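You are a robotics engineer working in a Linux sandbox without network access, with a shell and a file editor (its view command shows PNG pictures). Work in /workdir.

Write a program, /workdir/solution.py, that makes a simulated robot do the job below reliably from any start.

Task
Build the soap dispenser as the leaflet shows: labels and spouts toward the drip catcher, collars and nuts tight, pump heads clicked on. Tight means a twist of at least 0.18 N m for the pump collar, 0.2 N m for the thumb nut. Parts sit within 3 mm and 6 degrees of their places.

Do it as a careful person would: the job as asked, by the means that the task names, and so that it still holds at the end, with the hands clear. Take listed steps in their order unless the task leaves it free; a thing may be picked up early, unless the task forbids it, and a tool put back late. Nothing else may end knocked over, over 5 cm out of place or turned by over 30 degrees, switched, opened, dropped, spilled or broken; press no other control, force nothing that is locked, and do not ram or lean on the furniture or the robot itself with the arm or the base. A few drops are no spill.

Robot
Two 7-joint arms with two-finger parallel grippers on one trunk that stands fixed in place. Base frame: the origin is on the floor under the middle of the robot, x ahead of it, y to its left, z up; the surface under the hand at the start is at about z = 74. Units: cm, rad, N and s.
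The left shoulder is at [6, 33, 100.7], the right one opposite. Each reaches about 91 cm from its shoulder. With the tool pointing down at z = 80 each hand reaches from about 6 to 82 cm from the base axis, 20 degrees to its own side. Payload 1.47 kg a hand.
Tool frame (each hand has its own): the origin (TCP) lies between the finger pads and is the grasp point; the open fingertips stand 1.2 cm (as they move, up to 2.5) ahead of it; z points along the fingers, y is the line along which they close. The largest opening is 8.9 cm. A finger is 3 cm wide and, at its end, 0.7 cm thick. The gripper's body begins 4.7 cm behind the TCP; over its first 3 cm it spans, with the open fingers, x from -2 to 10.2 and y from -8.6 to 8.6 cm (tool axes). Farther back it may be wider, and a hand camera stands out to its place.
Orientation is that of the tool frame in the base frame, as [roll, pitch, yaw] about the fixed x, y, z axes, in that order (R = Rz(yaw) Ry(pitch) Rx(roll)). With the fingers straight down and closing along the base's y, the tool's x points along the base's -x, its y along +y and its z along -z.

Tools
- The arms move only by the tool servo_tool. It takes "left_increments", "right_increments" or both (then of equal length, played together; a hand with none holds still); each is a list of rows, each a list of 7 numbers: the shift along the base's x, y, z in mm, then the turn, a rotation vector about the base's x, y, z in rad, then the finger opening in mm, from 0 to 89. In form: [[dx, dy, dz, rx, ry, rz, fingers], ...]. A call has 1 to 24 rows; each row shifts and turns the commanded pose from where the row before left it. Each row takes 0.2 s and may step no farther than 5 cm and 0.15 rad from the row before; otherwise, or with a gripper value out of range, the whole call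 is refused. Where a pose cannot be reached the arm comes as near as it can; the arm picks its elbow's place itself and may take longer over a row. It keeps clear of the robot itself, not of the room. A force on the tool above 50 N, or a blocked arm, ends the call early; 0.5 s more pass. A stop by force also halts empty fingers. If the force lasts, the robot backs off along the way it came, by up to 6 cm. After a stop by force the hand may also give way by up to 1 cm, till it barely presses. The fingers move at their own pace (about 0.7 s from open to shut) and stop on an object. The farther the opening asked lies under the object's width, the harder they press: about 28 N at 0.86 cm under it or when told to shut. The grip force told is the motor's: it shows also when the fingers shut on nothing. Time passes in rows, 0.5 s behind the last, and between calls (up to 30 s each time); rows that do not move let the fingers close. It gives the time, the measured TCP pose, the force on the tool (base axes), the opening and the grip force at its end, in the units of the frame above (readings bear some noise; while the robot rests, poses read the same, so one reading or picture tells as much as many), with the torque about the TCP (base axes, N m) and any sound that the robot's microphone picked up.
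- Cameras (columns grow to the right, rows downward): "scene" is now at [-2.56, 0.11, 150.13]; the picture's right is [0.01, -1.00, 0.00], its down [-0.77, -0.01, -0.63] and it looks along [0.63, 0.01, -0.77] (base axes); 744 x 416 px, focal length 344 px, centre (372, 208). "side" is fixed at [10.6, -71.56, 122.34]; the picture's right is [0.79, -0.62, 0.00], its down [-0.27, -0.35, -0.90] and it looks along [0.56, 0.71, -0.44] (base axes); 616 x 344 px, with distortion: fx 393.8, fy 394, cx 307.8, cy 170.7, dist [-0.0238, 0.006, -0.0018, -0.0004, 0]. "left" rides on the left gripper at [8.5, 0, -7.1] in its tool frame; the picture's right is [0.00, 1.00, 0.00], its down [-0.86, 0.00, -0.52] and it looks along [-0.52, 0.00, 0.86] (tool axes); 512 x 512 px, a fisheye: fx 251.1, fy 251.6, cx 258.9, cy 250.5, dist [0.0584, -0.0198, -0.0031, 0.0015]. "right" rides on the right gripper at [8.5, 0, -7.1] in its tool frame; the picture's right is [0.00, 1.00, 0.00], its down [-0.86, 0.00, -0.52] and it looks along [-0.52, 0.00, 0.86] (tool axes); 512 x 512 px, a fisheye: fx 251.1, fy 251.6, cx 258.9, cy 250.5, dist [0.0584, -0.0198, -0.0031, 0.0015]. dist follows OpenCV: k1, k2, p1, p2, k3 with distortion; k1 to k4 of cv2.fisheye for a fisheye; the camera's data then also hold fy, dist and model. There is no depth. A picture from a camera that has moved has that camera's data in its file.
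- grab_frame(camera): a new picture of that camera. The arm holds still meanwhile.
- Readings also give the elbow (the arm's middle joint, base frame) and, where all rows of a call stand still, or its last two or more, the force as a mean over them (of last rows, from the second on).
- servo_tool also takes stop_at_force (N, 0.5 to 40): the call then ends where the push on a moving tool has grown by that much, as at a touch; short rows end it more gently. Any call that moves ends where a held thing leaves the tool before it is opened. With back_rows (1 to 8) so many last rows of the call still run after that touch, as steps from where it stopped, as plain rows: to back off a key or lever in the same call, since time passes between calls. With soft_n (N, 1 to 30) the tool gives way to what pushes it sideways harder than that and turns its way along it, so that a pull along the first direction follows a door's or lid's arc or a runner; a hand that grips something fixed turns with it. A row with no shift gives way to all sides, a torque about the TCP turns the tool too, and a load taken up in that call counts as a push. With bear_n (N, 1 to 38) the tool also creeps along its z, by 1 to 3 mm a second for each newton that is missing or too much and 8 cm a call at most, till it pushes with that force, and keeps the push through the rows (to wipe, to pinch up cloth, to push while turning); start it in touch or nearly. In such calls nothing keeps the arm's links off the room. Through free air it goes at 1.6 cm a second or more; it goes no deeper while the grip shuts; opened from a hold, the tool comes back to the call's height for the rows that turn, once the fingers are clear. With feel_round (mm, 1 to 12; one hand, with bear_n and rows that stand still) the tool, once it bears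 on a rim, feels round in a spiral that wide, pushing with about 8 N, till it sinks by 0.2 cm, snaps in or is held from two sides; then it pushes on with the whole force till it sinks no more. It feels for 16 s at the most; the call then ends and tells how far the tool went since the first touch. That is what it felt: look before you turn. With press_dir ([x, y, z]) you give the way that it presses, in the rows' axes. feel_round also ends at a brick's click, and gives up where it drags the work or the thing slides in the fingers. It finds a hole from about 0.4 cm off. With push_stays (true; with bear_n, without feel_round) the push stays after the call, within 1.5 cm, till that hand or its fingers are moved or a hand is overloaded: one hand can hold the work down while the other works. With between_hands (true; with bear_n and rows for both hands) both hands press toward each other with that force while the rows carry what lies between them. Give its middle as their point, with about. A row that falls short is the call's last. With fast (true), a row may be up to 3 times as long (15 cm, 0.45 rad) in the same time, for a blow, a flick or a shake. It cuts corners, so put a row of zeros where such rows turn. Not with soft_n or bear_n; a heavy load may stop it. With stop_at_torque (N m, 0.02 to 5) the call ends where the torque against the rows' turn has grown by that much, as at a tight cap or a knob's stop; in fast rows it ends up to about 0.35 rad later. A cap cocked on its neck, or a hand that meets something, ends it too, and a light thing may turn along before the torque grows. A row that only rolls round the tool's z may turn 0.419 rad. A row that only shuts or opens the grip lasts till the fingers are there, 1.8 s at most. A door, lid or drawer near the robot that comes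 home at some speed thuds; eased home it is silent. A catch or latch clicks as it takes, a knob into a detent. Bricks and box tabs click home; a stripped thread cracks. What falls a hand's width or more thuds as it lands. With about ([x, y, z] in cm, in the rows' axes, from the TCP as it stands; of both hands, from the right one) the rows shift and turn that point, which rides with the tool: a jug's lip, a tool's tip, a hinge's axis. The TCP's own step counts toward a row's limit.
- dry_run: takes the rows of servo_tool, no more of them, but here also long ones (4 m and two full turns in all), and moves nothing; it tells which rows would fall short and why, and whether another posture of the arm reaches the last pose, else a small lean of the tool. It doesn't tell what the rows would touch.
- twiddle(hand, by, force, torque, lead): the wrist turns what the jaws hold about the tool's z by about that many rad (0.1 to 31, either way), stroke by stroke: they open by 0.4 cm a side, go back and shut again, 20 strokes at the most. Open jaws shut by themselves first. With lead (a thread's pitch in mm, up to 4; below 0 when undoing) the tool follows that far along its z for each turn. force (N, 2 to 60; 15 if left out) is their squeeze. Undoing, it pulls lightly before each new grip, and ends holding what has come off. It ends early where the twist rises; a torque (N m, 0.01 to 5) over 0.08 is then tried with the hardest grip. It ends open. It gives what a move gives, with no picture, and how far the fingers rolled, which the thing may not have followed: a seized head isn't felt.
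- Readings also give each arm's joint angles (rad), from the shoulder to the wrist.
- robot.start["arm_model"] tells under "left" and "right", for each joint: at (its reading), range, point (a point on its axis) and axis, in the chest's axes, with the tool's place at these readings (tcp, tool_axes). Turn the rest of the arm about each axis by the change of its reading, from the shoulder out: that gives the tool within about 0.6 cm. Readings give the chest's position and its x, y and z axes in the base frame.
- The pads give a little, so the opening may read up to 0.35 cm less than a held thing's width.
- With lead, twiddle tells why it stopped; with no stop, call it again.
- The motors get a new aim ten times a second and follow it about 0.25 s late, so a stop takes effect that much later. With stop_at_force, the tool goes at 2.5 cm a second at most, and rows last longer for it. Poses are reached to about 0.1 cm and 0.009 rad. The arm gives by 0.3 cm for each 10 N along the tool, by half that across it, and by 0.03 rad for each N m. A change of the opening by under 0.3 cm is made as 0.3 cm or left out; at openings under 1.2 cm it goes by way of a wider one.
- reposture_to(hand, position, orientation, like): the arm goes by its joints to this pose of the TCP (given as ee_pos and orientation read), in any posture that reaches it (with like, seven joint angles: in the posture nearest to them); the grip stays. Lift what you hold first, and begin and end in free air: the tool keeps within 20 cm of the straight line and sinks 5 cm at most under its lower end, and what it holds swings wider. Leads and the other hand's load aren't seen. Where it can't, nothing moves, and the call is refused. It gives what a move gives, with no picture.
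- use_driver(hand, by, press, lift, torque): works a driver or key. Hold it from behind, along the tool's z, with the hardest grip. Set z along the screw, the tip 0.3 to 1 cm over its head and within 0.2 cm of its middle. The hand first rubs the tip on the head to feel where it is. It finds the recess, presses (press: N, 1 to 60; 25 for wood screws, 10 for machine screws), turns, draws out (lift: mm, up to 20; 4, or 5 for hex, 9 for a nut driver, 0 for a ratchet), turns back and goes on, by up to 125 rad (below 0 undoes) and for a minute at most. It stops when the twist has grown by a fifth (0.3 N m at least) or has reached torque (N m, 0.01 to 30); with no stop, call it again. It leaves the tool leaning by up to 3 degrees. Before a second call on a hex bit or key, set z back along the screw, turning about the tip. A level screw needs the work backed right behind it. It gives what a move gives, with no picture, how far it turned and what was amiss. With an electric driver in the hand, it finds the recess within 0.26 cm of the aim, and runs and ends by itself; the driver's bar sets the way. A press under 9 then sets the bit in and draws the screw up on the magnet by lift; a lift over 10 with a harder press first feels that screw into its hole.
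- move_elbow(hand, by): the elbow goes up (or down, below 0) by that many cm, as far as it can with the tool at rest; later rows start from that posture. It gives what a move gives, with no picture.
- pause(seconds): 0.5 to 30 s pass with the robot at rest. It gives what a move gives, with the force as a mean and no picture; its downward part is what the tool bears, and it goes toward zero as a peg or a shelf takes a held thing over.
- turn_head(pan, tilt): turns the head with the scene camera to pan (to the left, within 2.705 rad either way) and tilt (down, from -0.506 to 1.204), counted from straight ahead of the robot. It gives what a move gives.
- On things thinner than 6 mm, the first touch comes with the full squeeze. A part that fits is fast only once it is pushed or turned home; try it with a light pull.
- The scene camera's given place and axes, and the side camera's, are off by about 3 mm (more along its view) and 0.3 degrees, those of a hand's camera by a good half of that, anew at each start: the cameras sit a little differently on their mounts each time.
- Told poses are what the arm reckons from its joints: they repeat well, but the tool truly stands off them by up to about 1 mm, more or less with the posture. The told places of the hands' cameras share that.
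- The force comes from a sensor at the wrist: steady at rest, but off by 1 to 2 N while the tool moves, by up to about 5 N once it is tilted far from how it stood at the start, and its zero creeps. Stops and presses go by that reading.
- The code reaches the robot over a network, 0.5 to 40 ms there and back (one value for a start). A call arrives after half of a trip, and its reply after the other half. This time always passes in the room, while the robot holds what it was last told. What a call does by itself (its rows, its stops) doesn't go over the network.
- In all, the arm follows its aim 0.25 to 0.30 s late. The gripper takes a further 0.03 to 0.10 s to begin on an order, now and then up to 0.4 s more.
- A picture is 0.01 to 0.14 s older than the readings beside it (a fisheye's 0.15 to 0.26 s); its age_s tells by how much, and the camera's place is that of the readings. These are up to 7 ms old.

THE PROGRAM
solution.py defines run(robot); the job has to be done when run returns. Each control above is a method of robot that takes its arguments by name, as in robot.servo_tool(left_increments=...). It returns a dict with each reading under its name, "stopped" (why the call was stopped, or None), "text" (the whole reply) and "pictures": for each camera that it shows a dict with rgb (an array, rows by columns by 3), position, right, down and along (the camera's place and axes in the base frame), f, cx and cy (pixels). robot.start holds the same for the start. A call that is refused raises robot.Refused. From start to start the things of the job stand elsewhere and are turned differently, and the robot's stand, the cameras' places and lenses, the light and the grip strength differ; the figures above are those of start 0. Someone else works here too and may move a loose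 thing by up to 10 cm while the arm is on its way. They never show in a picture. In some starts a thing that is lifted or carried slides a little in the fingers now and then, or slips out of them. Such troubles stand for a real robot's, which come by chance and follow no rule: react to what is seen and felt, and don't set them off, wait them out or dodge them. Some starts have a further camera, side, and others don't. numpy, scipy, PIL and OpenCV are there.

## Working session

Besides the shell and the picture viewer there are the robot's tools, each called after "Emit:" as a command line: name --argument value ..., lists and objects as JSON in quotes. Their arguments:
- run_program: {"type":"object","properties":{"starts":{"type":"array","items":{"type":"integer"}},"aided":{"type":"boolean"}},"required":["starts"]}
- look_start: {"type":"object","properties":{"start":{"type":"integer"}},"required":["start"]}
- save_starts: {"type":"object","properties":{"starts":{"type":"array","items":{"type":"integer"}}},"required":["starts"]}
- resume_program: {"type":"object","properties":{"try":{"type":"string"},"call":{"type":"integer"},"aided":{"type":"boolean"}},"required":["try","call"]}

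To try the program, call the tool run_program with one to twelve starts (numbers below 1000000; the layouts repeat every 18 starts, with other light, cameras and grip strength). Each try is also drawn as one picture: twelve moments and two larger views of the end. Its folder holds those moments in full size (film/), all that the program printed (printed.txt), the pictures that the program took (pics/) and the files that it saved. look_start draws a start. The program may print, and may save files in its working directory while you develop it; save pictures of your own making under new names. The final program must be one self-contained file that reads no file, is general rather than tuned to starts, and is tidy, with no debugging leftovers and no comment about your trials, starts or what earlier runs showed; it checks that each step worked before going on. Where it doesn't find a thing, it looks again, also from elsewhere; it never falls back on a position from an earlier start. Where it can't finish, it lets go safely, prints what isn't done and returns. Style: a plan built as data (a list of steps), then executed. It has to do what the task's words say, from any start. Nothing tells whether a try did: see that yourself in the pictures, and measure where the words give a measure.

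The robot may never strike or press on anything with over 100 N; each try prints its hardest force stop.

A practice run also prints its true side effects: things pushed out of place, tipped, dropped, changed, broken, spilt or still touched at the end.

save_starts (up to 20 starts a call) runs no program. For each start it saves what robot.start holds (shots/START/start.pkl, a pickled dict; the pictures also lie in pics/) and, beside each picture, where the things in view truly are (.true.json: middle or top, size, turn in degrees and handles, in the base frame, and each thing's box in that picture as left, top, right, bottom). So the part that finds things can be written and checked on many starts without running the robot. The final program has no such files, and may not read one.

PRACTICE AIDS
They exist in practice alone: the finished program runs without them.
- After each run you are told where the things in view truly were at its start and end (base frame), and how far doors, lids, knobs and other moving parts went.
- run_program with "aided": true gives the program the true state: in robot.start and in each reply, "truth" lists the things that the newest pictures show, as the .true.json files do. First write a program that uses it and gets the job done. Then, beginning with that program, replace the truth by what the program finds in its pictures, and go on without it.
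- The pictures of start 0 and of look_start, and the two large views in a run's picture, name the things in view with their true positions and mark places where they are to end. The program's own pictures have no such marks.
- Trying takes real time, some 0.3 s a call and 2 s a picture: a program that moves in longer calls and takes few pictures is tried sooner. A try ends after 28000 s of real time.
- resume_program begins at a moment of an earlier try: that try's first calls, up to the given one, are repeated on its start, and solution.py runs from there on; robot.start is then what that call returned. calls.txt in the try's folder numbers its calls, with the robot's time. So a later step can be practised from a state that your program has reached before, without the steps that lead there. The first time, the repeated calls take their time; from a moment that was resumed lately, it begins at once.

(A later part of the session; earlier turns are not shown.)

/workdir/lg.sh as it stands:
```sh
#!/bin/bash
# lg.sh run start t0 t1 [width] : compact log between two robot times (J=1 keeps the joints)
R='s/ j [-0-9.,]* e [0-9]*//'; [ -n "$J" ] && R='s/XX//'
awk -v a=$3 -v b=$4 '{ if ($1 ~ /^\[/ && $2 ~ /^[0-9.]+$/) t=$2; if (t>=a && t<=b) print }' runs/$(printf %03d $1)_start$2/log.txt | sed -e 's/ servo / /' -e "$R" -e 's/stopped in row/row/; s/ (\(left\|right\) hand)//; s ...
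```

```bash
cd /workdir; cat rmock.txt | cut -c1-190 | tail; ./lg.sh 35 115 780 1000 170 | grep -v "look v\|sinking" | head -110
```

```text
466 False 0 asides 16 again 0 reach 39s FAILED put the lock bar in place Setback('no hand gets at the lock bar')
431 of 432
784.5 r n21  p 41.95,-46,105.98 a 0.1,14.7,0 F -0.3,0.4,0 w 4.93
789.9 l n24  p 63.55,36.36,83.73 a -88.1,15.9,-0 F 0,-0.2,0.3 w 6.32
   pin lock bar True m0.96 s0.85 (63.91,26.14,74.00 y2.2 t0.0) TRUE [64.0, 26.1] z[74.0, 74.9] y2.0 t0
791.5 l n5  p 63.55,36.23,82.73 a -88.1,15.9,-0.1 F 0.2,-0.1,0.5 w 6.32
796.9 l n24 stop=6 p 63.54,36.17,76.85 a -87.6,16,-0.1 F 0.2,0.2,0.6 w 6.32
797.9 l n2 stop=6 p 63.54,36.21,76.76 a -87.6,16,-0.1 F 0.2,0.1,0.4 w 6.32
   lower over 0.02 goal [63.53 36.22 76.74]
   pin lock bar True m0.80 s0.62 (63.90,26.14,74.00 y2.2 t0.0) TRUE [64.0, 26.1] z[74.0, 74.9] y2.0 t0
799.5 l n3  p 63.53,36.21,76.76 a -87.6,16,-0.1 F -0.5,-0.2,1 w 4.99
   pin lock bar True m0.80 s0.60 (63.90,26.15,74.00 y2.2 t0.0) TRUE [64.0, 26.1] z[74.0, 74.9] y2.0 t0
801.9 l n9  p 63.6,36.23,83.74 a -87.6,16,-0.1 F 0,0.2,-1.2 w 4.99
806.7 l n21  p 69.72,7.72,99.02 a -90.2,16.1,-1 F -3.7,-0.1,14.9 w 5.28
   held lock bar  (69.58,-2.35,96.28 y-0.4 t0.9) TRUE [68.8, 9.4] z[74.0, 102.3] y-118.0 t93
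809.2 l n8  p 70.15,4.93,98.08 a -90,16,0.6 F -0.7,-2.5,15.7 w 4.99
810.4 l n24 stop=5 p 70.19,4.72,97.77 a -90.2,16.3,1 F 0.3,0.1,-1.9 w 4.99 row 3: TOUCH
   lower over 10.46 goal [70.02  5.06 87.31]
811.8 l n4 stop=5 p 70.28,5.11,98.45 a -90,16,0.1 F 0,0.1,-1.9 w 4.99
813.2 l n24 stop=5 p 70.23,5.1,97.71 a -90,16,0.1 F 0.2,0.3,-1.3 w 4.99 row 4: TOUCH
   lower over 10.40 goal [70.19  5.06 87.31]
814.6 l n4 stop=5 p 69.91,5.06,98.28 a -90,16,0.1 F 0.3,0,-2 w 4.99
815.9 l n24 stop=5 p 69.85,5.06,97.7 a -90,16,0 F -0.1,0.1,-1.6 w 4.99 row 4: TOUCH
   lower over 10.39 goal [69.85  5.06 87.31]
817.3 l n4 stop=5 p 70.1,5.22,98.27 a -89.9,15.6,-0.5 F -0.1,0.1,-2.3 w 4.99
818.6 l n24 stop=5 p 70.02,5.22,97.66 a -89.8,15.5,-0.5 F 0.1,-0.2,-1.3 w 4.99 row 4: TOUCH
   lower over 10.35 goal [70.02  5.23 87.31]
820.0 l n4 stop=5 p 70.03,4.9,98.25 a -90.5,16.2,-0.1 F 0,0.2,-1.7 w 4.99
821.3 l n24 stop=5 p 69.99,4.89,97.68 a -90.5,16.1,-0 F 0.1,-0.5,-1.1 w 4.99 row 4: TOUCH
   lower over 10.37 goal [70.01  4.89 87.31]
822.7 l n4 stop=5 p 70.22,5.23,98.27 a -90,16.2,-0 F 0.1,0.1,-1.8 w 4.99
824.0 l n24 stop=5 p 70.13,5.21,97.7 a -90,16.2,-0.1 F 0,-0.1,-1.4 w 4.99 row 4: TOUCH
   lower over 10.39 goal [70.14  5.18 87.31]
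825.4 l n4 stop=5 p 69.97,4.95,98.23 a -90,16.2,-0 F 0,-0.1,-1.9 w 4.99
826.7 l n24 stop=5 p 69.95,4.92,97.67 a -90,16.2,-0.1 F 0.1,-0.2,-1.7 w 4.99 row 4: TOUCH
   lower over 10.36 goal [69.89  4.94 87.31]
828.0 l n4 stop=5 p 69.92,5.18,98.27 a -89.9,15.8,-0.1 F 0.1,-0.1,-2.2 w 4.99
829.4 l n24 stop=5 p 69.85,5.19,97.62 a -89.9,15.8,-0.1 F -0.1,0,-1.8 w 4.99 row 4: TOUCH
   lower over 10.31 goal [69.9   5.18 87.31]
830.8 l n4 stop=5 p 70.15,4.92,98.18 a -89.9,15.9,-0.1 F 0,0.1,-2 w 4.99
832.1 l n24 stop=5 p 70.14,4.92,97.62 a -90,15.8,-0.1 F 0,0.1,-1.8 w 4.99 row 4: TOUCH
   lower over 10.31 goal [70.14  4.94 87.31]
833.6 l n5  p 70.17,4.93,97.73 a -89.9,15.8,-0.1 F 0,-0.2,-2.1 w 4.99
836.0 l n9  p 70.12,8.07,97.8 a -90.4,16,-0.1 F 0,0,-2 w 4.99
   held lock bar  (69.99,-2.00,95.04 y-0.6 t0.0) TRUE [70.0, 11.6] z[74.2, 101.6] y-177.0 t104
838.5 l n8  p 70.03,5.08,97.84 a -90.3,16.1,-0.1 F -0.1,0.1,-2.1 w 4.99
839.7 l n24 stop=5 p 70.03,5.1,97.63 a -90.3,16.1,-0.1 F -0.4,0,-1.7 w 4.99 row 3: TOUCH
   lower over 10.32 goal [70.02  5.09 87.31]
841.1 l n4 stop=5 p 70.37,5.09,98.16 a -89.8,16.2,-0.1 F -0.1,0.1,-2 w 4.99
842.4 l n24 stop=5 p 70.29,5.07,97.64 a -89.8,16.1,-0.1 F 0.3,0.2,-1.5 w 4.99 row 4: TOUCH
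   lower over 10.33 goal [70.34  5.09 87.31]
843.8 l n4 stop=5 p 69.77,5.14,98.2 a -90.3,15.8,-0.1 F 0.1,0,-2.2 w 4.99
845.2 l n24 stop=5 p 69.76,5.1,97.58 a -90.3,15.8,-0.2 F 0.1,-0.2,-2 w 4.99 row 4: TOUCH
   lower over 10.27 goal [69.7   5.09 87.31]
846.6 l n4 stop=5 p 70.01,5.39,98.18 a -89.7,16,-0.1 F -0.1,-0.2,-1.6 w 4.99
847.9 l n24 stop=5 p 69.99,5.4,97.58 a -89.8,16,-0.2 F 0.2,0.1,-1.7 w 4.99 row 4: TOUCH
   lower over 10.27 goal [70.02  5.41 87.31]
849.3 l n4 stop=5 p 70.03,4.79,98.14 a -90.4,16.1,0.3 F 0,0,-1.9 w 4.99
850.6 l n24 stop=5 p 70.1,4.75,97.59 a -90.4,16.1,0.3 F -0.4,-0.2,-1.8 w 4.99 row 4: TOUCH
   lower over 10.28 goal [70.02  4.77 87.31]
852.0 l n4 stop=5 p 70.23,5.38,98.16 a -89.8,15.9,-0.2 F -0.4,0.3,-1.9 w 4.99
853.3 l n24 stop=5 p 70.17,5.27,97.5 a -89.8,15.8,-0.3 F -0.3,0.1,-1.8 w 4.99 row 4: TOUCH
   lower over 10.19 goal [70.25  5.32 87.31]
854.8 l n4 stop=5 p 69.83,4.98,98.12 a -90.2,16.1,-0.2 F 0.1,0.1,-2.1 w 4.99
856.0 l n24 stop=5 p 69.82,4.96,97.53 a -90.2,16,-0.2 F 0.1,-0.1,-1.4 w 4.99 row 4: TOUCH
   lower over 10.22 goal [69.79  4.87 87.31]
857.5 l n4 stop=5 p 69.8,5.35,98.1 a -90.4,16.2,0.3 F -0.1,0.1,-2.1 w 4.99
858.7 l n24 stop=5 p 69.8,5.32,97.53 a -90.3,16.1,0.2 F -0.1,0,-1.6 w 4.99 row 4: TOUCH
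   lower over 10.22 goal [69.8   5.32 87.31]
860.2 l n4 stop=5 p 70.29,4.87,98.08 a -90.2,16.3,-0.2 F 0,0,-1.9 w 4.99
861.5 l n24 stop=5 p 70.2,4.82,97.51 a -90.2,16.2,-0.1 F 0.3,0,0.2 w 4.99 row 4: TOUCH
   lower over 10.20 goal [70.25  4.86 87.31]
863.1 l n5  p 70.24,4.85,97.75 a -90.2,16.3,-0.2 F 0.1,-0.1,-2 w 4.99
## 863.1   again: the lock bar doesn't go down to its seat
864.0 l n2 stop=8 p 70.28,4.82,98.28 a -90.2,16.3,-0.2 F 0.2,0.1,-2 w 4.99
869.2 l n23  p 63.39,39.2,83.73 a -87.5,15.6,-0.3 F 0,-0.6,-0.3 w 4.96
   held lock bar  (63.75,29.16,80.91 y2.3 t0.4) TRUE [63.0, 49.8] z[74.0, 86.3] y-178.0 t156
871.6 l n8  p 63.54,36.23,83.8 a -87.4,15.9,0.1 F -0.2,0.5,-0.5 w 4.96
877.0 l n24 stop=5 p 63.56,36.21,77.17 a -87.5,15.9,0 F 0.1,-0.4,-0.2 w 4.93
878.9 l n14 stop=5 p 63.56,36.21,76.61 a -87.5,16,0 F -0.3,-0.6,0.8 w 4.93 row 7: TOUCH
   lower over -0.15 goal [63.53 36.21 76.76]
880.3 l n3  p 63.56,36.21,76.61 a -87.5,16,0 F -0.1,-0.2,0.4 w 6.29
882.9 l n10  p 63.54,36.23,83.6 a -87.5,16,0 F -0.1,0.1,0 w 6.29
887.3 l n19  p 52.67,26.83,82.2 a -7.4,21.7,0 F 0.3,-0.1,0.5 w 6.29
888.9 l n3  p 52.67,26.83,82.21 a -7.4,21.7,0 F 0.3,-0.1,0.5 w 8.87
891.4 l n9  p 55.87,33.14,82.05 a 0.1,23.2,-0.1 F 0.5,0,0.3 w 8.87
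## 891.4   again: the lock bar didn't stay where it was put
894.6 l n13  p 65.58,26.55,95.77 a -6.1,27.3,-0.2 F 0.2,-0.2,0.3 w 8.87
897.6 l n12  p 50.45,37.58,96.35 a 6,20.6,-0.2 F 0.4,0,0.2 w 8.87
900.9 l n13  p 51,15.93,96.23 a -20.6,22.2,-0.2 F 0.1,0.2,0.4 w 8.87
   refind lock bar True  2s (63.05,47.48,74.00 y2.3 t0.0) TRUE [63.1, 47.4] z[74.0, 74.9] y-178.0 t180
   plan lock bar 0.0s 2.4 l True (70.00,-5.00,84.55 y-0.2 t0.0) [-88.  16.   0.] -90
907.5 l n21  p 62.72,57.56,83.72 a -87.9,16,0.1 F -0.1,-0.2,0.1 w 6.29
   pin lock bar True m0.96 s0.85 (62.97,47.42,74.00 y2.2 t0.0) TRUE [63.1, 47.4] z[74.0, 74.9] y-178.0 t180
909.1 l n5  p 62.61,57.5,82.71 a -87.9,16,0.1 F -0.4,-0.4,0.3 w 6.29
914.4 l n24 stop=6 p 62.61,57.42,76.9 a -87.9,16,0.1 F 0,-0.4,0.3 w 6.29
915.4 l n2 stop=6 p 62.59,57.53,76.69 a -87.9,16,0.1 F -0.3,-0.3,0.4 w 6.29
   lower over -0.05 goal [62.58 57.5  76.74]
   pin lock bar True m0.84 s0.62 (62.98,47.39,74.00 y2.3 t0.0) TRUE [63.1, 47.4] z[74.0, 74.9] y-178.0 t180
916.8 l n3  p 62.58,57.53,76.69 a -87.9,16,0.1 F -0.7,-0.5,0.5 w 4.99
   pin lock bar True m0.80 s0.60 (62.98,47.40,74.00 y2.4 t0.0) TRUE [63.0, 47.4] z[74.0, 74.9] y-177.0 t180
919.2 l n9  p 62.59,57.52,83.74 a -87.9,15.6,0.1 F -0.3,-0.4,-2 w 4.99
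925.2 l n24  p 69.6,9.43,98.88 a -90.6,16.1,-0.3 F -4.2,0.2,14.7 w 4.99
926.5 l n4  p 69.77,8.05,98.73 a -90.6,15.9,-0.6 F -4.5,0.2,12.4 w 4.99
   held lock bar  (69.65,-2.08,96.03 y-0.4 t0.7) TRUE [69.5, 9.5] z[74.0, 102.1] y33.0 t88
929.1 l n8  p 70.14,5.02,98.02 a -90.3,16.5,0.8 F -0.9,-0.8,14.3 w 4.99
930.1 l n24 stop=5 p 70.12,4.8,97.63 a -90.6,16.8,0.8 F -0.5,-0.4,-1.6 w 4.99 row 3: TOUCH
   lower over 10.39 goal [70.    5.16 87.24]
931.5 l n4 stop=5 p 70.23,5.29,98.28 a -90.4,15.9,0.1 F 0,-0.2,-1.9 w 4.99
932.9 l n24 stop=5 p 70.17,5.25,97.5 a -90.4,15.9,0.1 F -0.2,0,-2 w 4.99 row 4: TOUCH
   lower over 10.26 goal [70.17  5.16 87.24]
934.3 l n4 stop=5 p 69.83,5.2,98.06 a -90.4,15.9,0.1 F -0.3,0,-2 w 4.99
```

```bash
cd /workdir; wc -l src/*.py; cat src/h_plan.py
```

```text
    84 src/a_geom.py
   178 src/b_shape.py
   192 src/c_view.py
   182 src/d_parts.py
   184 src/e_find.py
   194 src/f_hand.py
   229 src/g_world.py
   191 src/h_plan.py
   145 src/i_arm.py
   549 src/j_job.py
    52 src/k_main.py
  2180 total


# ---------------------------------------------------------------- planning

@dataclass(frozen=True, eq=False)
class Leg:
    """One pick and place: the hand, its pose in the part's frame, and where the part goes."""
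    cost: float
    hand: str
    handling: Handling
    grasp: np.ndarray
    goal: np.ndarray
    last: bool


def way_out(tool):
    """The direction along the finger pads that is nearest to straight up."""
    way = UP - tool[2, 1] * tool[:3, 1]
    return way / np.linalg.norm(way)


def crowding(tool, rise, opening, things):
    """How tight it is for the hand at this pose and on the way up from it; infinite if it would touch."""
    skin = apply(tool, hand_skin(opening))
    room = gaps(np.vstack([skin + z * way_out(tool) for z in np.linspace(0, rise, 4)]), things)
    return np.inf if room.min() < 0.05 else (np.maximum(1.2 - room[1:], 0) ** 2).sum()


def strains(poses, grasps, rise):
    """By hand, pose of the part and grasp."""
    tools = poses[:, None] @ grasps
    return np.array([np.maximum(strain(hand, tools), strain(hand, shifted(tools, rise * UP))) for hand in HANDS])


class Planner:
    """Chooses how to move one thing among the others."""

    def __init__(self, thing, others, avoid=None, handling=None):
        self.thing, self.others, self.avoid, self.handling = thing, others, avoid, handling or HANDLING[thing.kind]
        self.grasps, self.dislike, slanted = self.handling.grasps
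        self.carried = np.array([self.handling.roll(grasp) @ inverse(self.handling.sag(grasp)) @ grasp
                                 for grasp in self.grasps])
        self.unfit = np.where(slanted & (not self.handling.rough), np.inf, 0)
        self.pick = strains(thing.pose[None], self.grasps, HOVER) + self.dislike
        for leg in thing.tried:
            self.pick[HANDS.index(leg.hand), 0] += np.linalg.norm(self.grasps - leg.grasp, axis=(1, 2)) < 0.7
        self.pick_room = cache(lambda grasp: self.room(thing.pose, self.grasps[grasp], HOVER))

    def room(self, pose, grasp, rise):
        return crowding(pose @ grasp, rise, self.handling.opening, self.others)

    def cheapest(self, costs, poses, rise, last):
        best, tried = None, 0
        for index in np.argsort(costs, axis=None):
            hand, pose, grasp = np.unravel_index(index, costs.shape)
            cost = costs[hand, pose, grasp]
            if cost >= (best.cost if best else np.inf) or tried > (60 if best else 600):
                break
            cost += self.pick_room(grasp)
            if cost < (best.cost if best else np.inf):
                cost, tried = cost + self.room(poses[pose], self.carried[grasp], rise), tried + 1
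                if cost < (best.cost if best else np.inf):
                    goal = poses[pose] @ self.handling.roll(self.grasps[grasp])
                    best = Leg(cost, HANDS[hand], self.handling, self.grasps[grasp], goal, last)
        return best

    def direct(self, goals):
        swing = np.array([0.05 * (turn_between(goal, self.thing.pose) ** 2).sum() for goal in goals])
        rise = self.handling.entry
        costs = self.pick + strains(goals, self.carried, rise) + swing[:, None] + self.unfit
        return self.cheapest(costs, goals, rise, True)

    def free_spots(self, standing=False):
        """Poses on the open table where the thing could be set down, or stood up, and what each costs."""
        thing, poses, costs = self.thing, [], []
        kind = thing.part if standing else thing.kind
        outline = kind.shape.skin[::3]
        for x, y, _ in grid((35, 62, -42, 55), 5, 0).reshape(-1, 3):
            for yaw in np.arange(0, math.pi if kind.period == math.pi else 2 * math.pi, math.pi / 6):
                pose = upright(x, y, TABLE, yaw)
                points = apply(pose, outline)
                room = np.array([points[:, 0].min() - 24] + [
                    min(solid.gap(apply(inverse(other.pose), points)).min() for solid in other.kind.shape.solids[:2])
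                    - (9 if other is self.avoid else 4 if other.kind.shape.height > 4 else 0)
                    for other in self.others if apart(other.pose, pose) < 12 + other.radius + thing.radius])
                if room.min() > 1.5:
                    poses.append(pose @ kind.attitude @ inverse(thing.kind.attitude))
                    costs.append((np.maximum(5 - room, 0) ** 2).sum() / 10 + 0.02 * apart(pose, thing.pose))
        return np.reshape(poses, (-1, 4, 4)), np.array(costs)

    def aside(self, onward=None, standing=False):
        """A leg to a free spot. Onward, if given, tells what it costs to go on from each spot."""
        poses, costs = self.free_spots(standing)
        if self.thing.kind is TUBE or not len(poses):
            return None
        costs = costs + (onward(poses) if onward else 0)
        return self.cheapest(self.pick + strains(poses, self.carried, HOVER) + costs[:, None] + 2, poses, HOVER, False)

    def relay_costs(self, goals, poses):
        """What it costs to take the thing on from each of the poses to one of the goals."""
        put = strains(goals, self.carried, self.handling.entry) + self.dislike + self.unfit
        onward = np.full(put.shape, np.inf)
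        for index in np.argsort(put, axis=None)[:min(200, np.isfinite(put).sum())]:
            at = np.unravel_index(index, put.shape)
            onward[at] = put[at] + self.room(goals[at[1]], self.carried[at[2]], self.handling.entry)
        return (strains(poses, self.carried, HOVER) + onward.min(1, keepdims=True, initial=np.inf)).min((0, 2))

    def pick_costs(self, poses):
        """What it costs to pick the thing up at each of the poses."""
        costs = strains(poses, self.grasps, HOVER).min(0)
        return np.array([cost + self.room(pose, self.grasps[grasp], HOVER) if cost < 4 else np.inf
                         for pose, cost, grasp in zip(poses, costs.min(1), costs.argmin(1))])

    def toward(self, goal):
        """The next leg that brings the thing toward its goal, or None.

        A thing that rests on others goes to the open table first. There a fallen bottle is stood up, and a ring
        is rolled upright by a quarter turn at a time.
        """
        thing = self.thing
        if thing.kind in ROLLING:
            roller = Planner(thing, self.others, handling=ROLLING[thing.kind])
            leg, onward = roller.aside(), roller.pick_costs
        elif self.handling.turns:
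            goals = np.array([goal @ upright(0, 0, 0, rad(angle)) for angle in self.handling.turns])
            goals = goals @ inverse(thing.kind.attitude)
            leg, onward = self.direct(goals), partial(self.relay_costs, goals)
        else:
            goals = self.free_spots(standing=True)[0]
            leg, onward = self.aside(standing=True), partial(self.relay_costs, goals)
        if not leg or thing.heaped or leg.cost > (9 if thing.kind.standing else 6):
            detour = self.aside(onward)
            if detour and (not leg or thing.heaped or detour.cost < leg.cost):
                leg = detour
        return leg

    def last_resort(self, goal):
        """A leg with a rougher grasp: toward the goal, or out into the open if the usual grasps can't do that."""
        for handling in LAST_RESORTS.get(self.thing.kind, ()):
            planner = Planner(self.thing, self.others, handling=handling)
            if leg := (handling.turns and planner.toward(goal)) or (not self.aside() and planner.aside()):
                return leg
        return None


def from_above(hand, thing, yaw, rise=0.0):
    """The tool pose for screwing a ring, or so far over it: as upright as the arm can reach it."""
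    handling = HANDLING[thing.kind]
    pads, grip = fingertip(handling.width) - 0.6, thing.pose[:3, 3] + (handling.tips + 0.7 + rise) * UP
    pose = leaned_out(hand, tool_pose((*grip + pads * UP, yaw, 0, 0)))
    return shifted(pose, (grip - apply(pose, (0, 0, pads))) * (1, 1, 0))


def way_between(hand, start, end):
    """Tool poses about 1.5 cm apart from one tool state to another, all within reach."""
    count = math.ceil(max(np.linalg.norm(end[:3] - start[:3]) / 1.5, np.linalg.norm(end[3:] - start[3:]) / 0.1, 1))
    return [in_reach(hand, tool_pose(state)) for state in np.linspace(start, end, count + 1)[1:]]


def slipped(pose, load):
    """Where the points of a load would be if it slid a little in the fingers, or tipped by ten degrees."""
    points = apply(pose, load)
    lever = np.linalg.norm(points[:, :2] - pose[:2, 3], axis=1)
    return points - np.outer(np.maximum(0.8, lever * math.sin(rad(10))), UP)


def route(hand, start, end, skin, things, backs, load):
    """The lowest way up, across and down between two tool states that keeps the skin clear, or None.

    Gives the states at its corners, which are drawn toward the robot by one of the backs. Near its ends the
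    way may pass as close to things as the ends do. A load, if given, has room to slip on the way across.
    """
    def room(pose):
        return gaps(apply(pose, skin), things)

    ends = [(pose, room(pose)) for pose in map(tool_pose, (start, end))]

    def clear(pose, margin):
        need = np.minimum(*(there + margin / 8 * apart(pose, at) for at, there in ends))
        return (room(pose) > np.minimum(need, margin) - 0.25).all()

    lowest = max(start[2], end[2])
    for margin, height, back in product((1.6, 0.7), np.arange(lowest, max(lowest, 109) + 0.1, 2.0), backs):
        tops = [np.r_[state[0] - back * (state[0] > 50), state[1], height, state[3:]] for state in (start, end)]
        states = [start, *tops, end]
        if (all(room(tool_pose(top)).min() > 0.1 for top in tops)
                and (load is None or all(gaps(slipped(pose, load), things).min() > 0
                                         for pose in way_between(hand, *tops)))
                and all(clear(pose, margin) for a, b in zip(states, states[1:]) for pose in way_between(hand, a, b))):
            return states[1:]
    return None
```

```bash
cd /workdir; cat src/j_job.py
```

```text
# ---------------------------------------------------------------- doing the work

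@dataclass(frozen=True)
class Place:
    """Where a part's foot first comes to rest, in the frame of the dispenser's base."""
    name: str
    kind: Kind
    x: float
    y: float
    z: float
    on: "Place" = None         # the part it goes onto, if not the base
    sink: float = 0.0          # how much lower it sits once screwed or clicked home
    lead: float = 0.0          # its thread's pitch
    torque: float = 0.0
    push: float = 0.0


@dataclass
class Hold:
    """A thing in a hand."""
    arm: Arm
    thing: Thing
    handling: Handling
    pose: np.ndarray           # in the tool frame
    origin: np.ndarray         # where it was picked up
    clear: float               # the height of the tool at which the thing is free to move sideways


STOCK = (("shampoo", SHAMPOO, 1), ("conditioner", CONDITIONER, 1), ("body wash", BODY_WASH, 1),
         ("lock bar", BAR, 1), ("drip catcher", CATCHER, 1), ("pump tube", TUBE, 3),
         ("thumb nut", NUT, 2), ("pump head", HEAD, 3), ("pump collar", COLLAR, 3))
STATIONS = (("left", 68, 34), ("left", 44, 12), ("right", 60, -30), ("right", 68, -2))
MORE_STATIONS = (("right", 42, -10), ("right", 45, -45), ("right", 75, -35),
                 ("left", 76, 12), ("left", 76, 48), ("left", 46, 46))
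PARKED = {hand: tool_pose((42, 46 * SIDE[hand], 106, 0, rad(15), 0)) for hand in HANDS}
ATTEMPTS = 16


class Builder:
    def __init__(self, robot):
        self.robot, self.world = robot, World()
        readings = {key: value for key, value in robot.start.items() if key != "pictures"}
        self.arms = {hand: Arm(robot, hand, readings) for hand in HANDS}
        self.active = self.hold = self.base = None
        self.built = {}

    # ---- getting about

    def go(self, arm, goal, backs=(0, 10)):
        skin, load, things = hand_skin(round(max(arm.opening, arm.width), 1)), None, self.world.things
        if self.hold:
            load, things = apply(self.hold.pose, self.hold.thing.kind.shape.skin), self.world.others(self.hold.thing)
            skin = np.vstack([skin, load])
        end = tool_state(goal, easy_heading(arm.hand, goal[:3, 3]))
        way = partial(route, arm.hand, arm.state, end, skin, things, backs)
        states = way(load) or self.hold and way(None)
        if not states:
            raise Setback("no clear way there")
        arm.follow(states, 3.0 if self.hold else 4.0)

    def unwind(self, arm):
        """Get out of a twisted posture. An arm with a joint at its end may only rise while drawing back."""
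        for backs in ((0, 10), (10, 15)):
            with suppress(FellShort):
                self.go(arm, PARKED[arm.hand], backs)
                break
        if arm.pose[2, 3] > TABLE + 28:
            arm.unwind(PARKED[arm.hand])

    def travel(self, arm, goal):
        try:
            self.go(arm, goal)
        except FellShort:
            self.unwind(arm)
            self.go(arm, goal)

    def approach(self, arm, goal):
        """Travel there, so as to arrive in a plain posture."""
        self.travel(arm, goal)
        if arm.wound_up:
            self.unwind(arm)
            self.travel(arm, goal)

    def park(self, arm):
        arm.opening = WIDE_OPEN if arm.aim[2, 3] > 95 else arm.opening
        self.travel(arm, PARKED[arm.hand])

    def use(self, hand):
        arm = self.arms[hand]
        if self.active not in (None, arm):
            self.park(self.active)
        self.active = arm
        if arm.wound_up:
            self.unwind(arm)
        return arm

    def nearer_hand(self, point):
        return min(HANDS, key=lambda hand: np.linalg.norm(point[:2] - SHOULDER[hand][:2])
                   - (8 if self.arms[hand] is self.active else 0))

    def has_room(self, pose):
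        return gaps(apply(pose, hand_skin(WIDE_OPEN)), self.world.things).min() >= 2

    # ---- looking

    def look_from(self, hand, pose):
        arm = self.use(hand)
        with suppress(FellShort):
            self.travel(arm, pose)
        if arm.opening < WIDE_OPEN:
            arm.grip(WIDE_OPEN)
        return arm.look()

    def peek(self, eye, hand=None, swing=0.0):
        """A picture from as near to this point as the hand gets with room to spare."""
        hand = hand or self.nearer_hand(eye)
        reach = np.linalg.norm(eye[:2] - SHOULDER[hand][:2])
        lean = 0.0 if swing else np.interp(reach, (35, 60, 80), np.radians((12, 26, 32)))
        pose = tool_pose((0, 0, 0, outward(hand, eye) + swing, lean, 0))
        pose = in_reach(hand, shifted(pose, eye - pose[:3, :3] @ CAMERA))
        while not self.has_room(pose):
            pose = in_reach(hand, shifted(pose, (-1, 0, 1)))
        return self.look_from(hand, pose)

    def look_round(self, stations):
        return [(hand, self.peek(np.array([x, y, 114.0]), hand)) for hand, x, y in stations]

    def survey(self):
        """Find the base, true up the hands' cameras on it, and find all the parts."""
        for arm in self.arms.values():
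            self.park(arm)
        self.robot.turn_head(pan=0.05, tilt=0.88)
        scene = View(self.robot.grab_frame(camera="scene")["pictures"]["scene"])
        seen = [(hand, arm.look()) for hand, arm in self.arms.items()] + self.look_round(STATIONS)
        world, stations = self.world, list(MORE_STATIONS)

        def discover(name, kind, count, area=BENCH, yaws=None):
            while not world.discover(name, kind, count, [scene, *(view for _, view in seen)], area, yaws):
                if not stations:
                    return False
                seen.extend(self.look_round([stations.pop(0) for _ in range(3)]))
            return True

        facing_robot = np.radians(np.arange(-45, 45.1, 1.5))
        if not discover("base", BASE, 1, yaws=facing_robot):
            raise Setback("the base isn't to be seen")
        self.base = world.of(BASE)[0]
        discover("leaflet", LEAFLET, 1, around(shifted(self.base.pose, (22, 0, 0)), 22), facing_robot)
        close = [(hand, self.peek(apply(self.base.pose, (-3.5, 0, height)) + out * heading(
                     outward(hand, self.base.pose[:3, 3]) + swing), hand, swing))
                 for hand in ("right", "left")
                 for swing, out, height in ((0, 0, 30), (rad(-75), 0, 26), (rad(75), 0, 26))]
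        self.base.pose, mounts = calibrate(self.base.pose, close)
        seen += close
        for hand, view in seen:
            self.arms[hand].mount = mounts[hand]
            view.remount(mounts[hand])
        discover("tray", TRAY, 1)
        for name, kind, count in STOCK:
            if kind in SMALL and world.of(TRAY):
                world.discover(name, kind, count, [view for _, view in seen], around(world.of(TRAY)[0].pose, 15))
            if not discover(name, kind, count):
                raise Setback(f"a {name} isn't to be seen")
        first, last = max(((a.pose, b.pose) for a in world.of(TUBE) for b in world.of(TUBE)), key=lambda p: apart(*p))
        middle, row = (first + last)[:3, 3] / 2, (first - last)[:3, 3]
        world.things.append(Thing("rack", RACK, upright(*middle[:2], TABLE, bearing(row) + math.pi / 2), False))
        for kind in BOTTLES:
            world.read_label(world.of(kind)[0], [scene, *(view for _, view in seen)])

    def seek(self, thing):
        """Look for a thing that isn't where it was: round that place, round the best guess, then everywhere."""
        last_known, views = thing.pose, []
        for half in (24, 10):
            guess = thing.pose
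            views += [self.peek(np.array([*guess[:2, 3] + offset, TABLE + 32]))
                      for offset in ((6, 0), (-8, 12), (-8, -12))]
            for view in views[-3:]:
                self.world.watch(view, thing)
            found = self.world.refind(thing, views[-3:], around(guess, half))
            if found and (not thing.heaped or apart(thing.pose, guess) < 8):
                return
            if thing.pose is guess:
                break
        views += [view for _, view in self.look_round(STATIONS + MORE_STATIONS)]
        if not self.world.refind(thing, views, BENCH):
            thing.pose = last_known
            raise Setback(f"the {thing.name} isn't to be seen")

    def find_again(self, thing):
        """Seek a thing. Which way up a ring lies only shows from close by and aslant."""
        self.seek(thing)
        if thing.part in RINGS:
            hand, spot = self.nearer_hand(thing.pose[:3, 3]), thing.pose[:3, 3]
            views = [self.peek(spot + 9 * heading(outward(hand, spot) + swing) + 14 * UP, hand, swing)
                     for swing in np.radians((-90, 10, 90))]
            if not self.world.refind(thing, views, around(thing.pose, 4)):
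                raise Setback(f"it isn't plain how the {thing.name} lies")

    def find_label(self, thing):
        """Look at a bottle from one side after another; tells whether it is plain where its label is."""
        middle, options = thing.pose[:3, 3] + 5 * UP, []
        for way in np.radians(np.arange(0, 360, 22.5)):
            eye = middle + 17 * heading(yaw_of(thing.pose) + way) + 21 * UP
            sides = self.world.sides_in_sight(thing, eye)
            for hand in HANDS:
                cost, pose = viewpoint(hand, eye, middle)
                if cost < 8 and self.has_room(pose):
                    options.append((sides, cost, hand, pose))
        views, wanted = [], np.array([1.5, 1, 1, 1])
        while options and len(views) < 6:
            gains = [sides @ wanted - 0.15 * cost + 0.2 * (self.arms[hand] is self.active)
                     for sides, cost, hand, _ in options]
            sides, _, hand, pose = options.pop(np.argmax(gains))
            views.append(self.look_from(hand, pose))
            if self.world.missing(thing, views[-1]):
                thing.sure = False
                raise Setback(f"the {thing.name} has been moved")
            if self.world.read_label(thing, views):
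                return True
            wanted = wanted * (1 - 0.8 * sides)
            wanted /= wanted.max()
        return False

    def confirm(self, thing, view):
        """Make sure that a thing stands where it was put, looking twice more if need be."""
        for dx, dy in ((-6, 0), (-3, 7), (None, None)):
            mark, _, pose = self.world.check(thing, view)
            if mark > STILL_THERE and apart(pose, thing.pose) < 0.8:
                return pose
            if dx is not None:
                view = self.peek(thing.pose[:3, 3] + (dx, dy, thing.kind.shape.height + 17))
        thing.sure = False
        raise Setback(f"the {thing.name} didn't stay where it was put")

    # ---- picking up and setting down

    def grasp(self, thing, leg):
        arm, handling, planned = self.use(leg.hand), leg.handling, thing.pose
        rough, way = handling.rough or thing.pose[2, 2] < 0.99, way_out(planned @ leg.grasp)
        thing.tried.append(leg)
        arm.opening = handling.opening
        self.approach(arm, shifted(planned @ leg.grasp, HOVER * way))
        view = arm.look()
        self.world.pin(thing, view)
        self.world.watch(view, thing)
        expected, tool = thing.pose, thing.pose @ leg.grasp
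        if (not thing.sure or apart(expected, planned) > 1 or turn_between(expected, planned)[2] ** 2 > 0.03
                or np.isinf(crowding(tool, HOVER, handling.opening, self.world.others(thing)))):
            raise Setback("things have moved")

        def require(fine, trouble):
            thing.sure = fine
            if not fine:
                raise Setback(trouble)

        def shows_within(distance):
            return rough or (self.world.pin(thing, arm.look(), 0.01) and apart(thing.pose, expected) < distance)

        arm.glide(shifted(tool, (HOVER - 1) * way))
        require(arm.lower(tool, 6) < 0.35, "the fingers met something on the way down")
        require(shows_within(0.5), "it has been moved")
        arm.grip(0)
        require(abs(arm.width - handling.width) < 0.25 + 0.1 * handling.width * rough, "the fingers didn't shut on it")
        require(shows_within(0.8), "it doesn't sit right in the fingers")
        self.hold = Hold(arm, thing, handling, inverse(arm.pose) @ thing.pose, thing.pose, tool[2, 3] + HOVER)

    def pick(self, thing, leg):
        self.grasp(thing, leg)
        self.hold.arm.rise(HOVER, pace=1.5)
        self.hold.pose = self.hold.pose @ leg.handling.sag(leg.grasp)

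    def follow_slide(self, view):
        """Take note if the held thing has tipped or slid down in the fingers; gives by how much it slid."""
        hold, kind, pose = self.hold, self.hold.thing.kind, view.tool @ self.hold.pose
        if kind is BAR:
            pose = tipping(kind, pose, view)
        slide = sinking(kind, pose, view)
        slide *= slide > 0.25
        hold.thing.pose = shifted(pose, -slide * UP)
        hold.pose = inverse(view.tool) @ hold.thing.pose
        return slide

    def stand_off(self, entry):
        """A pose near the entry from which the camera sees the seat past the held thing."""
        hold, handling = self.hold, self.hold.handling
        skin = np.vstack([hand_skin(handling.width), apply(hold.pose, hold.thing.kind.shape.skin)])
        back = -handling.standoff * heading(tool_state(entry, 0)[3])
        for shift in (back, back + 2 * UP, back / 2, back + 5 * UP):
            pose = shifted(entry, shift)
            if (np.isfinite(strain(hold.arm.hand, pose))
                    and gaps(apply(pose, skin), self.world.others(hold.thing)).min() > 1):
                return pose
        return entry

    def feel_for_seat(self, tool, spread):
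        """Search round a spot where the held thing has come to rest too high; gives how high it ends."""
        arm, thing = self.hold.arm, self.hold.thing
        if not thing.part.period:
            arm.press(8, 3, feel_round=3)
            return arm.lower(shifted(arm.pose, (tool - arm.pose)[2, 3] * UP), 4, 0.3)
        for way in np.radians((0, 180, 90, 270, 45, 225, 135, 315)):
            spot, over = shifted(tool, spread * heading(yaw_of(self.base.pose) + way)), (arm.pose - tool)[2, 3]
            arm.play([shifted(arm.pose, 0.6 * UP)] + 3 * [shifted(spot, (over + 0.6) * UP)], stop_at_force=5)
            over = arm.lower(spot, 5, 0.9)
            if over <= self.hold.handling.slack:
                break
        return over

    def set_down(self, goal, height, bed=None):
        """Bring the held thing down from this height onto its goal, which lies on the bed if one is given."""
        hold, arm = self.hold, self.hold.arm
        slack, beyond = (hold.handling.slack, 0.9) if bed else (1.3, 1.5)
        for spread in (0.17, 0.32):
            self.travel(arm, self.stand_off(shifted(goal @ inverse(hold.pose), height * UP)))
            view = arm.look()
            self.follow_slide(view)
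            tool = (self.world.shift_of(bed, view) if bed else np.eye(4)) @ goal @ inverse(hold.pose)
            self.travel(arm, shifted(tool, height * UP))
            hold.clear = tool[2, 3] + height
            over = arm.lower(tool, 5, beyond)
            if slack < over < slack + 1.2:
                slide = self.follow_slide(arm.look())
                over, tool = over - slide, shifted(tool, slide * UP)
            if over > slack and bed:
                over = self.feel_for_seat(tool, spread)
            if 0.3 - beyond < over <= slack:
                return
            arm.rise(height - over)
        raise Setback(f"the {hold.thing.name} doesn't go down to its seat")

    def let_go(self, pose):
        """Open the hand, lift it clear and see that the thing stays at the pose."""
        arm, thing, opening = self.hold.arm, self.hold.thing, self.hold.handling.opening
        self.hold = None
        thing.settle(pose)
        arm.grip(opening)
        self.back_off(arm)
        if thing.sure:
            thing.pose = self.confirm(thing, arm.look())

    def back_off(self, arm):
        arm.glide(shifted(arm.aim, 2 * UP), leaned_out(arm.hand, shifted(arm.aim, HOVER * UP)), pace=2)

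    def move_aside(self, thing, leg):
        self.pick(thing, leg)
        self.set_down(leg.goal, 4)
        thing.tried = []
        self.let_go(leg.goal)

    def recover(self, setback):
        """Leave the hand empty and clear, ready for another go."""
        hold, arm = self.hold, self.active
        if hold and isinstance(setback, Dropped):
            self.hold, hold.thing.sure = None, False
            hold.thing.pose = upright(*(arm.pose @ hold.pose)[:2, 3], TABLE)
        elif hold and not arm.pull(max(0.5, hold.clear - arm.pose[2, 3]), 8):
            self.set_down(hold.origin, HOVER)
            self.let_go(hold.origin)
            return
        elif hold:
            self.hold, hold.thing.sure = None, False
        if arm and arm.opening == 0:
            arm.grip(arm.width + 1.5)
        if arm and gaps(apply(arm.aim, hand_skin(round(arm.opening, 1))), self.world.things).min() < 2:
            self.back_off(arm)

    def persist(self, action):
        """Repeat the action till it says that it is done, recovering from each setback."""
        setback = None
        for _ in range(ATTEMPTS):
            try:
                if setback:
                    self.recover(setback)
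                setback = None
                if action():
                    return
            except Setback as error:
                print(f"  again: {error}")
                setback = error
        raise setback or Setback("too many attempts")

    # ---- the steps

    def goal(self, place):
        return self.base.pose @ upright(place.x, place.y, place.z)

    def loose_parts(self, kind):
        """The parts of this kind that are still to be built in, with all loose things found again."""
        for thing in self.world.things:
            if thing.loose and not thing.sure:
                self.find_again(thing)
        parts = [thing for thing in self.world.of(kind) if thing.loose]
        for thing in parts:
            if thing.kind in BOTTLES and not thing.faced and not self.find_label(thing):
                leg = Planner(thing, self.world.others(thing)).aside()
                if leg:
                    self.move_aside(thing, leg)
                raise Setback(f"the label of the {thing.name} wasn't to be seen")
        return parts

    def in_the_way(self, thing, goal):
        """A loose thing that keeps the hands off this one or off its goal, and a leg that sets it aside; or None."""
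        def distance(other):
            return min(apart(other.pose, thing.pose), apart(other.pose, goal)) - other.radius - thing.radius

        def possible_without(gone):
            return Planner(thing, [other for other in others if other not in gone]).toward(goal)

        others = sorted(self.world.others(thing), key=distance)
        near = [other for other in others if other.loose and distance(other) < 10]
        if possible_without(near):
            for other in sorted(near, key=lambda other: not possible_without([other])):
                if leg := Planner(other, self.world.others(other), avoid=thing).aside():
                    return other, leg
        return None

    def next_move(self, parts, goal):
        """The thing to move next, and its leg, so as to get one of the parts to the goal."""
        def cheapest(plan):
            moves = [(thing, leg) for thing in parts if (leg := plan(Planner(thing, self.world.others(thing)), goal))]
            return min(moves, key=lambda move: move[1].cost, default=None)

        move = cheapest(Planner.toward) or self.in_the_way(parts[0], goal) or cheapest(Planner.last_resort)
        if not move:
            parts[0].sure = False
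            raise Setback(f"no hand gets at the {parts[0].name}")
        return move

    def keep_in_reach(self, place, earlier):
        """Set a part aside now if the earlier places, once filled, would shut it in."""
        thing, goal = self.loose_parts(place.kind)[0], self.goal(place)
        then = [other for other in self.world.others(thing) if other.kind not in {p.kind for p in earlier}]
        later = Planner(thing, then + [Thing(p.name, p.kind, self.goal(p)) for p in earlier])
        if later.toward(goal) or later.aside():
            return True
        leg = Planner(thing, self.world.others(thing)).aside()
        move = (thing, leg) if leg else self.in_the_way(thing, goal)
        if move:
            self.move_aside(*move)
        return not move

    def put(self, place):
        """Move a part one leg toward its place; tells whether it is there."""
        goal = self.goal(place)
        thing, leg = self.next_move(self.loose_parts(place.kind), goal)
        if not leg.last:
            self.move_aside(thing, leg)
            return False
        self.pick(thing, leg)
        self.set_down(leg.goal, leg.handling.entry, self.built.get(place.on, self.base))
        if place.push:
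            self.click_on(place)
        sunk = -place.sink * UP * bool(place.push)
        self.let_go(shifted(leg.goal, sunk))
        if thing.kind in BOTTLES:
            thing.faced = False
            if not self.find_label(thing) or abs(wrap(yaw_of(thing.pose) - yaw_of(goal))) > rad(45):
                raise Setback(f"the label of the {thing.name} doesn't face the drip catcher")
        thing.pose = upright(*goal[:3, 3] + sunk, yaw_of(thing.pose))
        thing.loose, self.built[place] = False, thing
        return True

    def recheck(self, place):
        """See that a part which lies loosely in its seat hasn't been jolted out of it, else put it back."""
        if place not in self.built:
            self.put(place)
            return False
        thing, goal = self.built[place], self.goal(place)
        for offset in ((-8, 0, 22), (-6, 7, 22)):
            mark, _, pose = self.world.check(thing, self.peek(goal[:3, 3] + offset))
            if mark > SEEN and apart(pose, goal) < 0.35:
                return True
        del self.built[place]
        thing.loose, thing.sure = True, False
        raise Setback(f"the {place.name} has left its seat")

    def aim_spout(self, place):
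        """Turn a clicked-on head till its spout points at the drip catcher."""
        thing, goal = self.built[place], shifted(self.goal(place), -place.sink * UP)
        if abs(wrap(yaw_of(thing.pose) - yaw_of(goal))) < rad(3):
            return True
        leg = Planner(thing, self.world.others(thing)).direct(goal[None])
        if not leg:
            raise Setback(f"no hand gets at the {place.name}")
        self.grasp(thing, leg)
        self.hold.arm.glide(upright(*thing.pose[:3, 3], yaw_of(goal)) @ inverse(self.hold.pose), pace=0.5)
        self.let_go(goal)
        return False

    def click_on(self, place):
        arm, home = self.hold.arm, self.goal(place)[2, 3] - place.sink
        for force in (place.push, place.push + 6):
            arm.press(force)
            if "snap" in arm.heard or "click" in arm.heard or (arm.pose @ self.hold.pose)[2, 3] < home + 0.1:
                return
        raise Setback(f"the {place.name} doesn't click on")

    def tighten(self, place):
        """Screw down a part that rests on its thread, till the twist asked for."""
        thing, opening = self.built[place], HANDLING[place.kind].opening
        needed = 2 * math.pi * place.sink / place.lead
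        hand = min(HANDS, key=lambda hand: from_above(hand, thing, 0)[2, 2] - 1e-5 * (self.arms[hand] is self.active))
        arm, yaw = self.use(hand), outward(hand, thing.pose[:3, 3])
        arm.opening = opening
        self.approach(arm, from_above(hand, thing, yaw, HOVER))
        thing.pose = self.confirm(thing, arm.look())
        arm, arm.opening = self.use(hand), opening
        self.travel(arm, from_above(hand, thing, yaw, 4))
        if arm.lower(from_above(hand, thing, yaw), 6) > 0.35:
            raise Setback("the fingers met something on the way down")

        def screw(by, **options):
            rolled, why = arm.twiddle(by=by, lead=math.copysign(10 * place.lead, by), **options)
            thing.screwed = max(0.0, thing.screwed + math.copysign(rolled, by))
            thing.pose[2, 3] = self.goal(place)[2, 3] - place.sink * min(1.0, thing.screwed / needed)
            return why

        spell = 4.2 if arm.aim[2, 2] > -math.cos(rad(1.2)) else 15      # a leaning hand drifts off the axis
        for _ in range(math.ceil(2 * needed / spell)):
            why = screw(spell, torque=place.torque)
            if why:
                break
            arm.glide(from_above(hand, thing, arm.state[3]), pace=0.5)
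        if "torque" not in why:
            raise Setback(f"the {place.name} doesn't come tight: {why or 'it turns freely'}")
        if thing.screwed < 0.75 * needed:
            screw(-min(thing.screwed + 1, 30))
            arm.opening = 0
            arm.lower(from_above(hand, thing, arm.state[3]), 3)
            raise Setback(f"the {place.name} went on askew")
        self.back_off(arm)
        thing.pose = shifted(self.goal(place), -place.sink * UP)
        self.confirm(thing, arm.look())
        return True

    def stand_clear(self):
        """Put down what is held, as well as can be, and take both hands away."""
        for action in (lambda: self.recover(Setback()), lambda: self.active and self.park(self.active)):
            try:
                action()
            except (Setback, self.robot.Refused) as error:
                print(f"  while clearing: {error}")
                if self.hold:
                    arm, self.hold = self.hold.arm, None
                    arm.lower(shifted(arm.aim, (TABLE + 2 - arm.aim[2, 3]) * UP), 4)
                    arm.grip(arm.width + 1.5)
                    self.back_off(arm)
```

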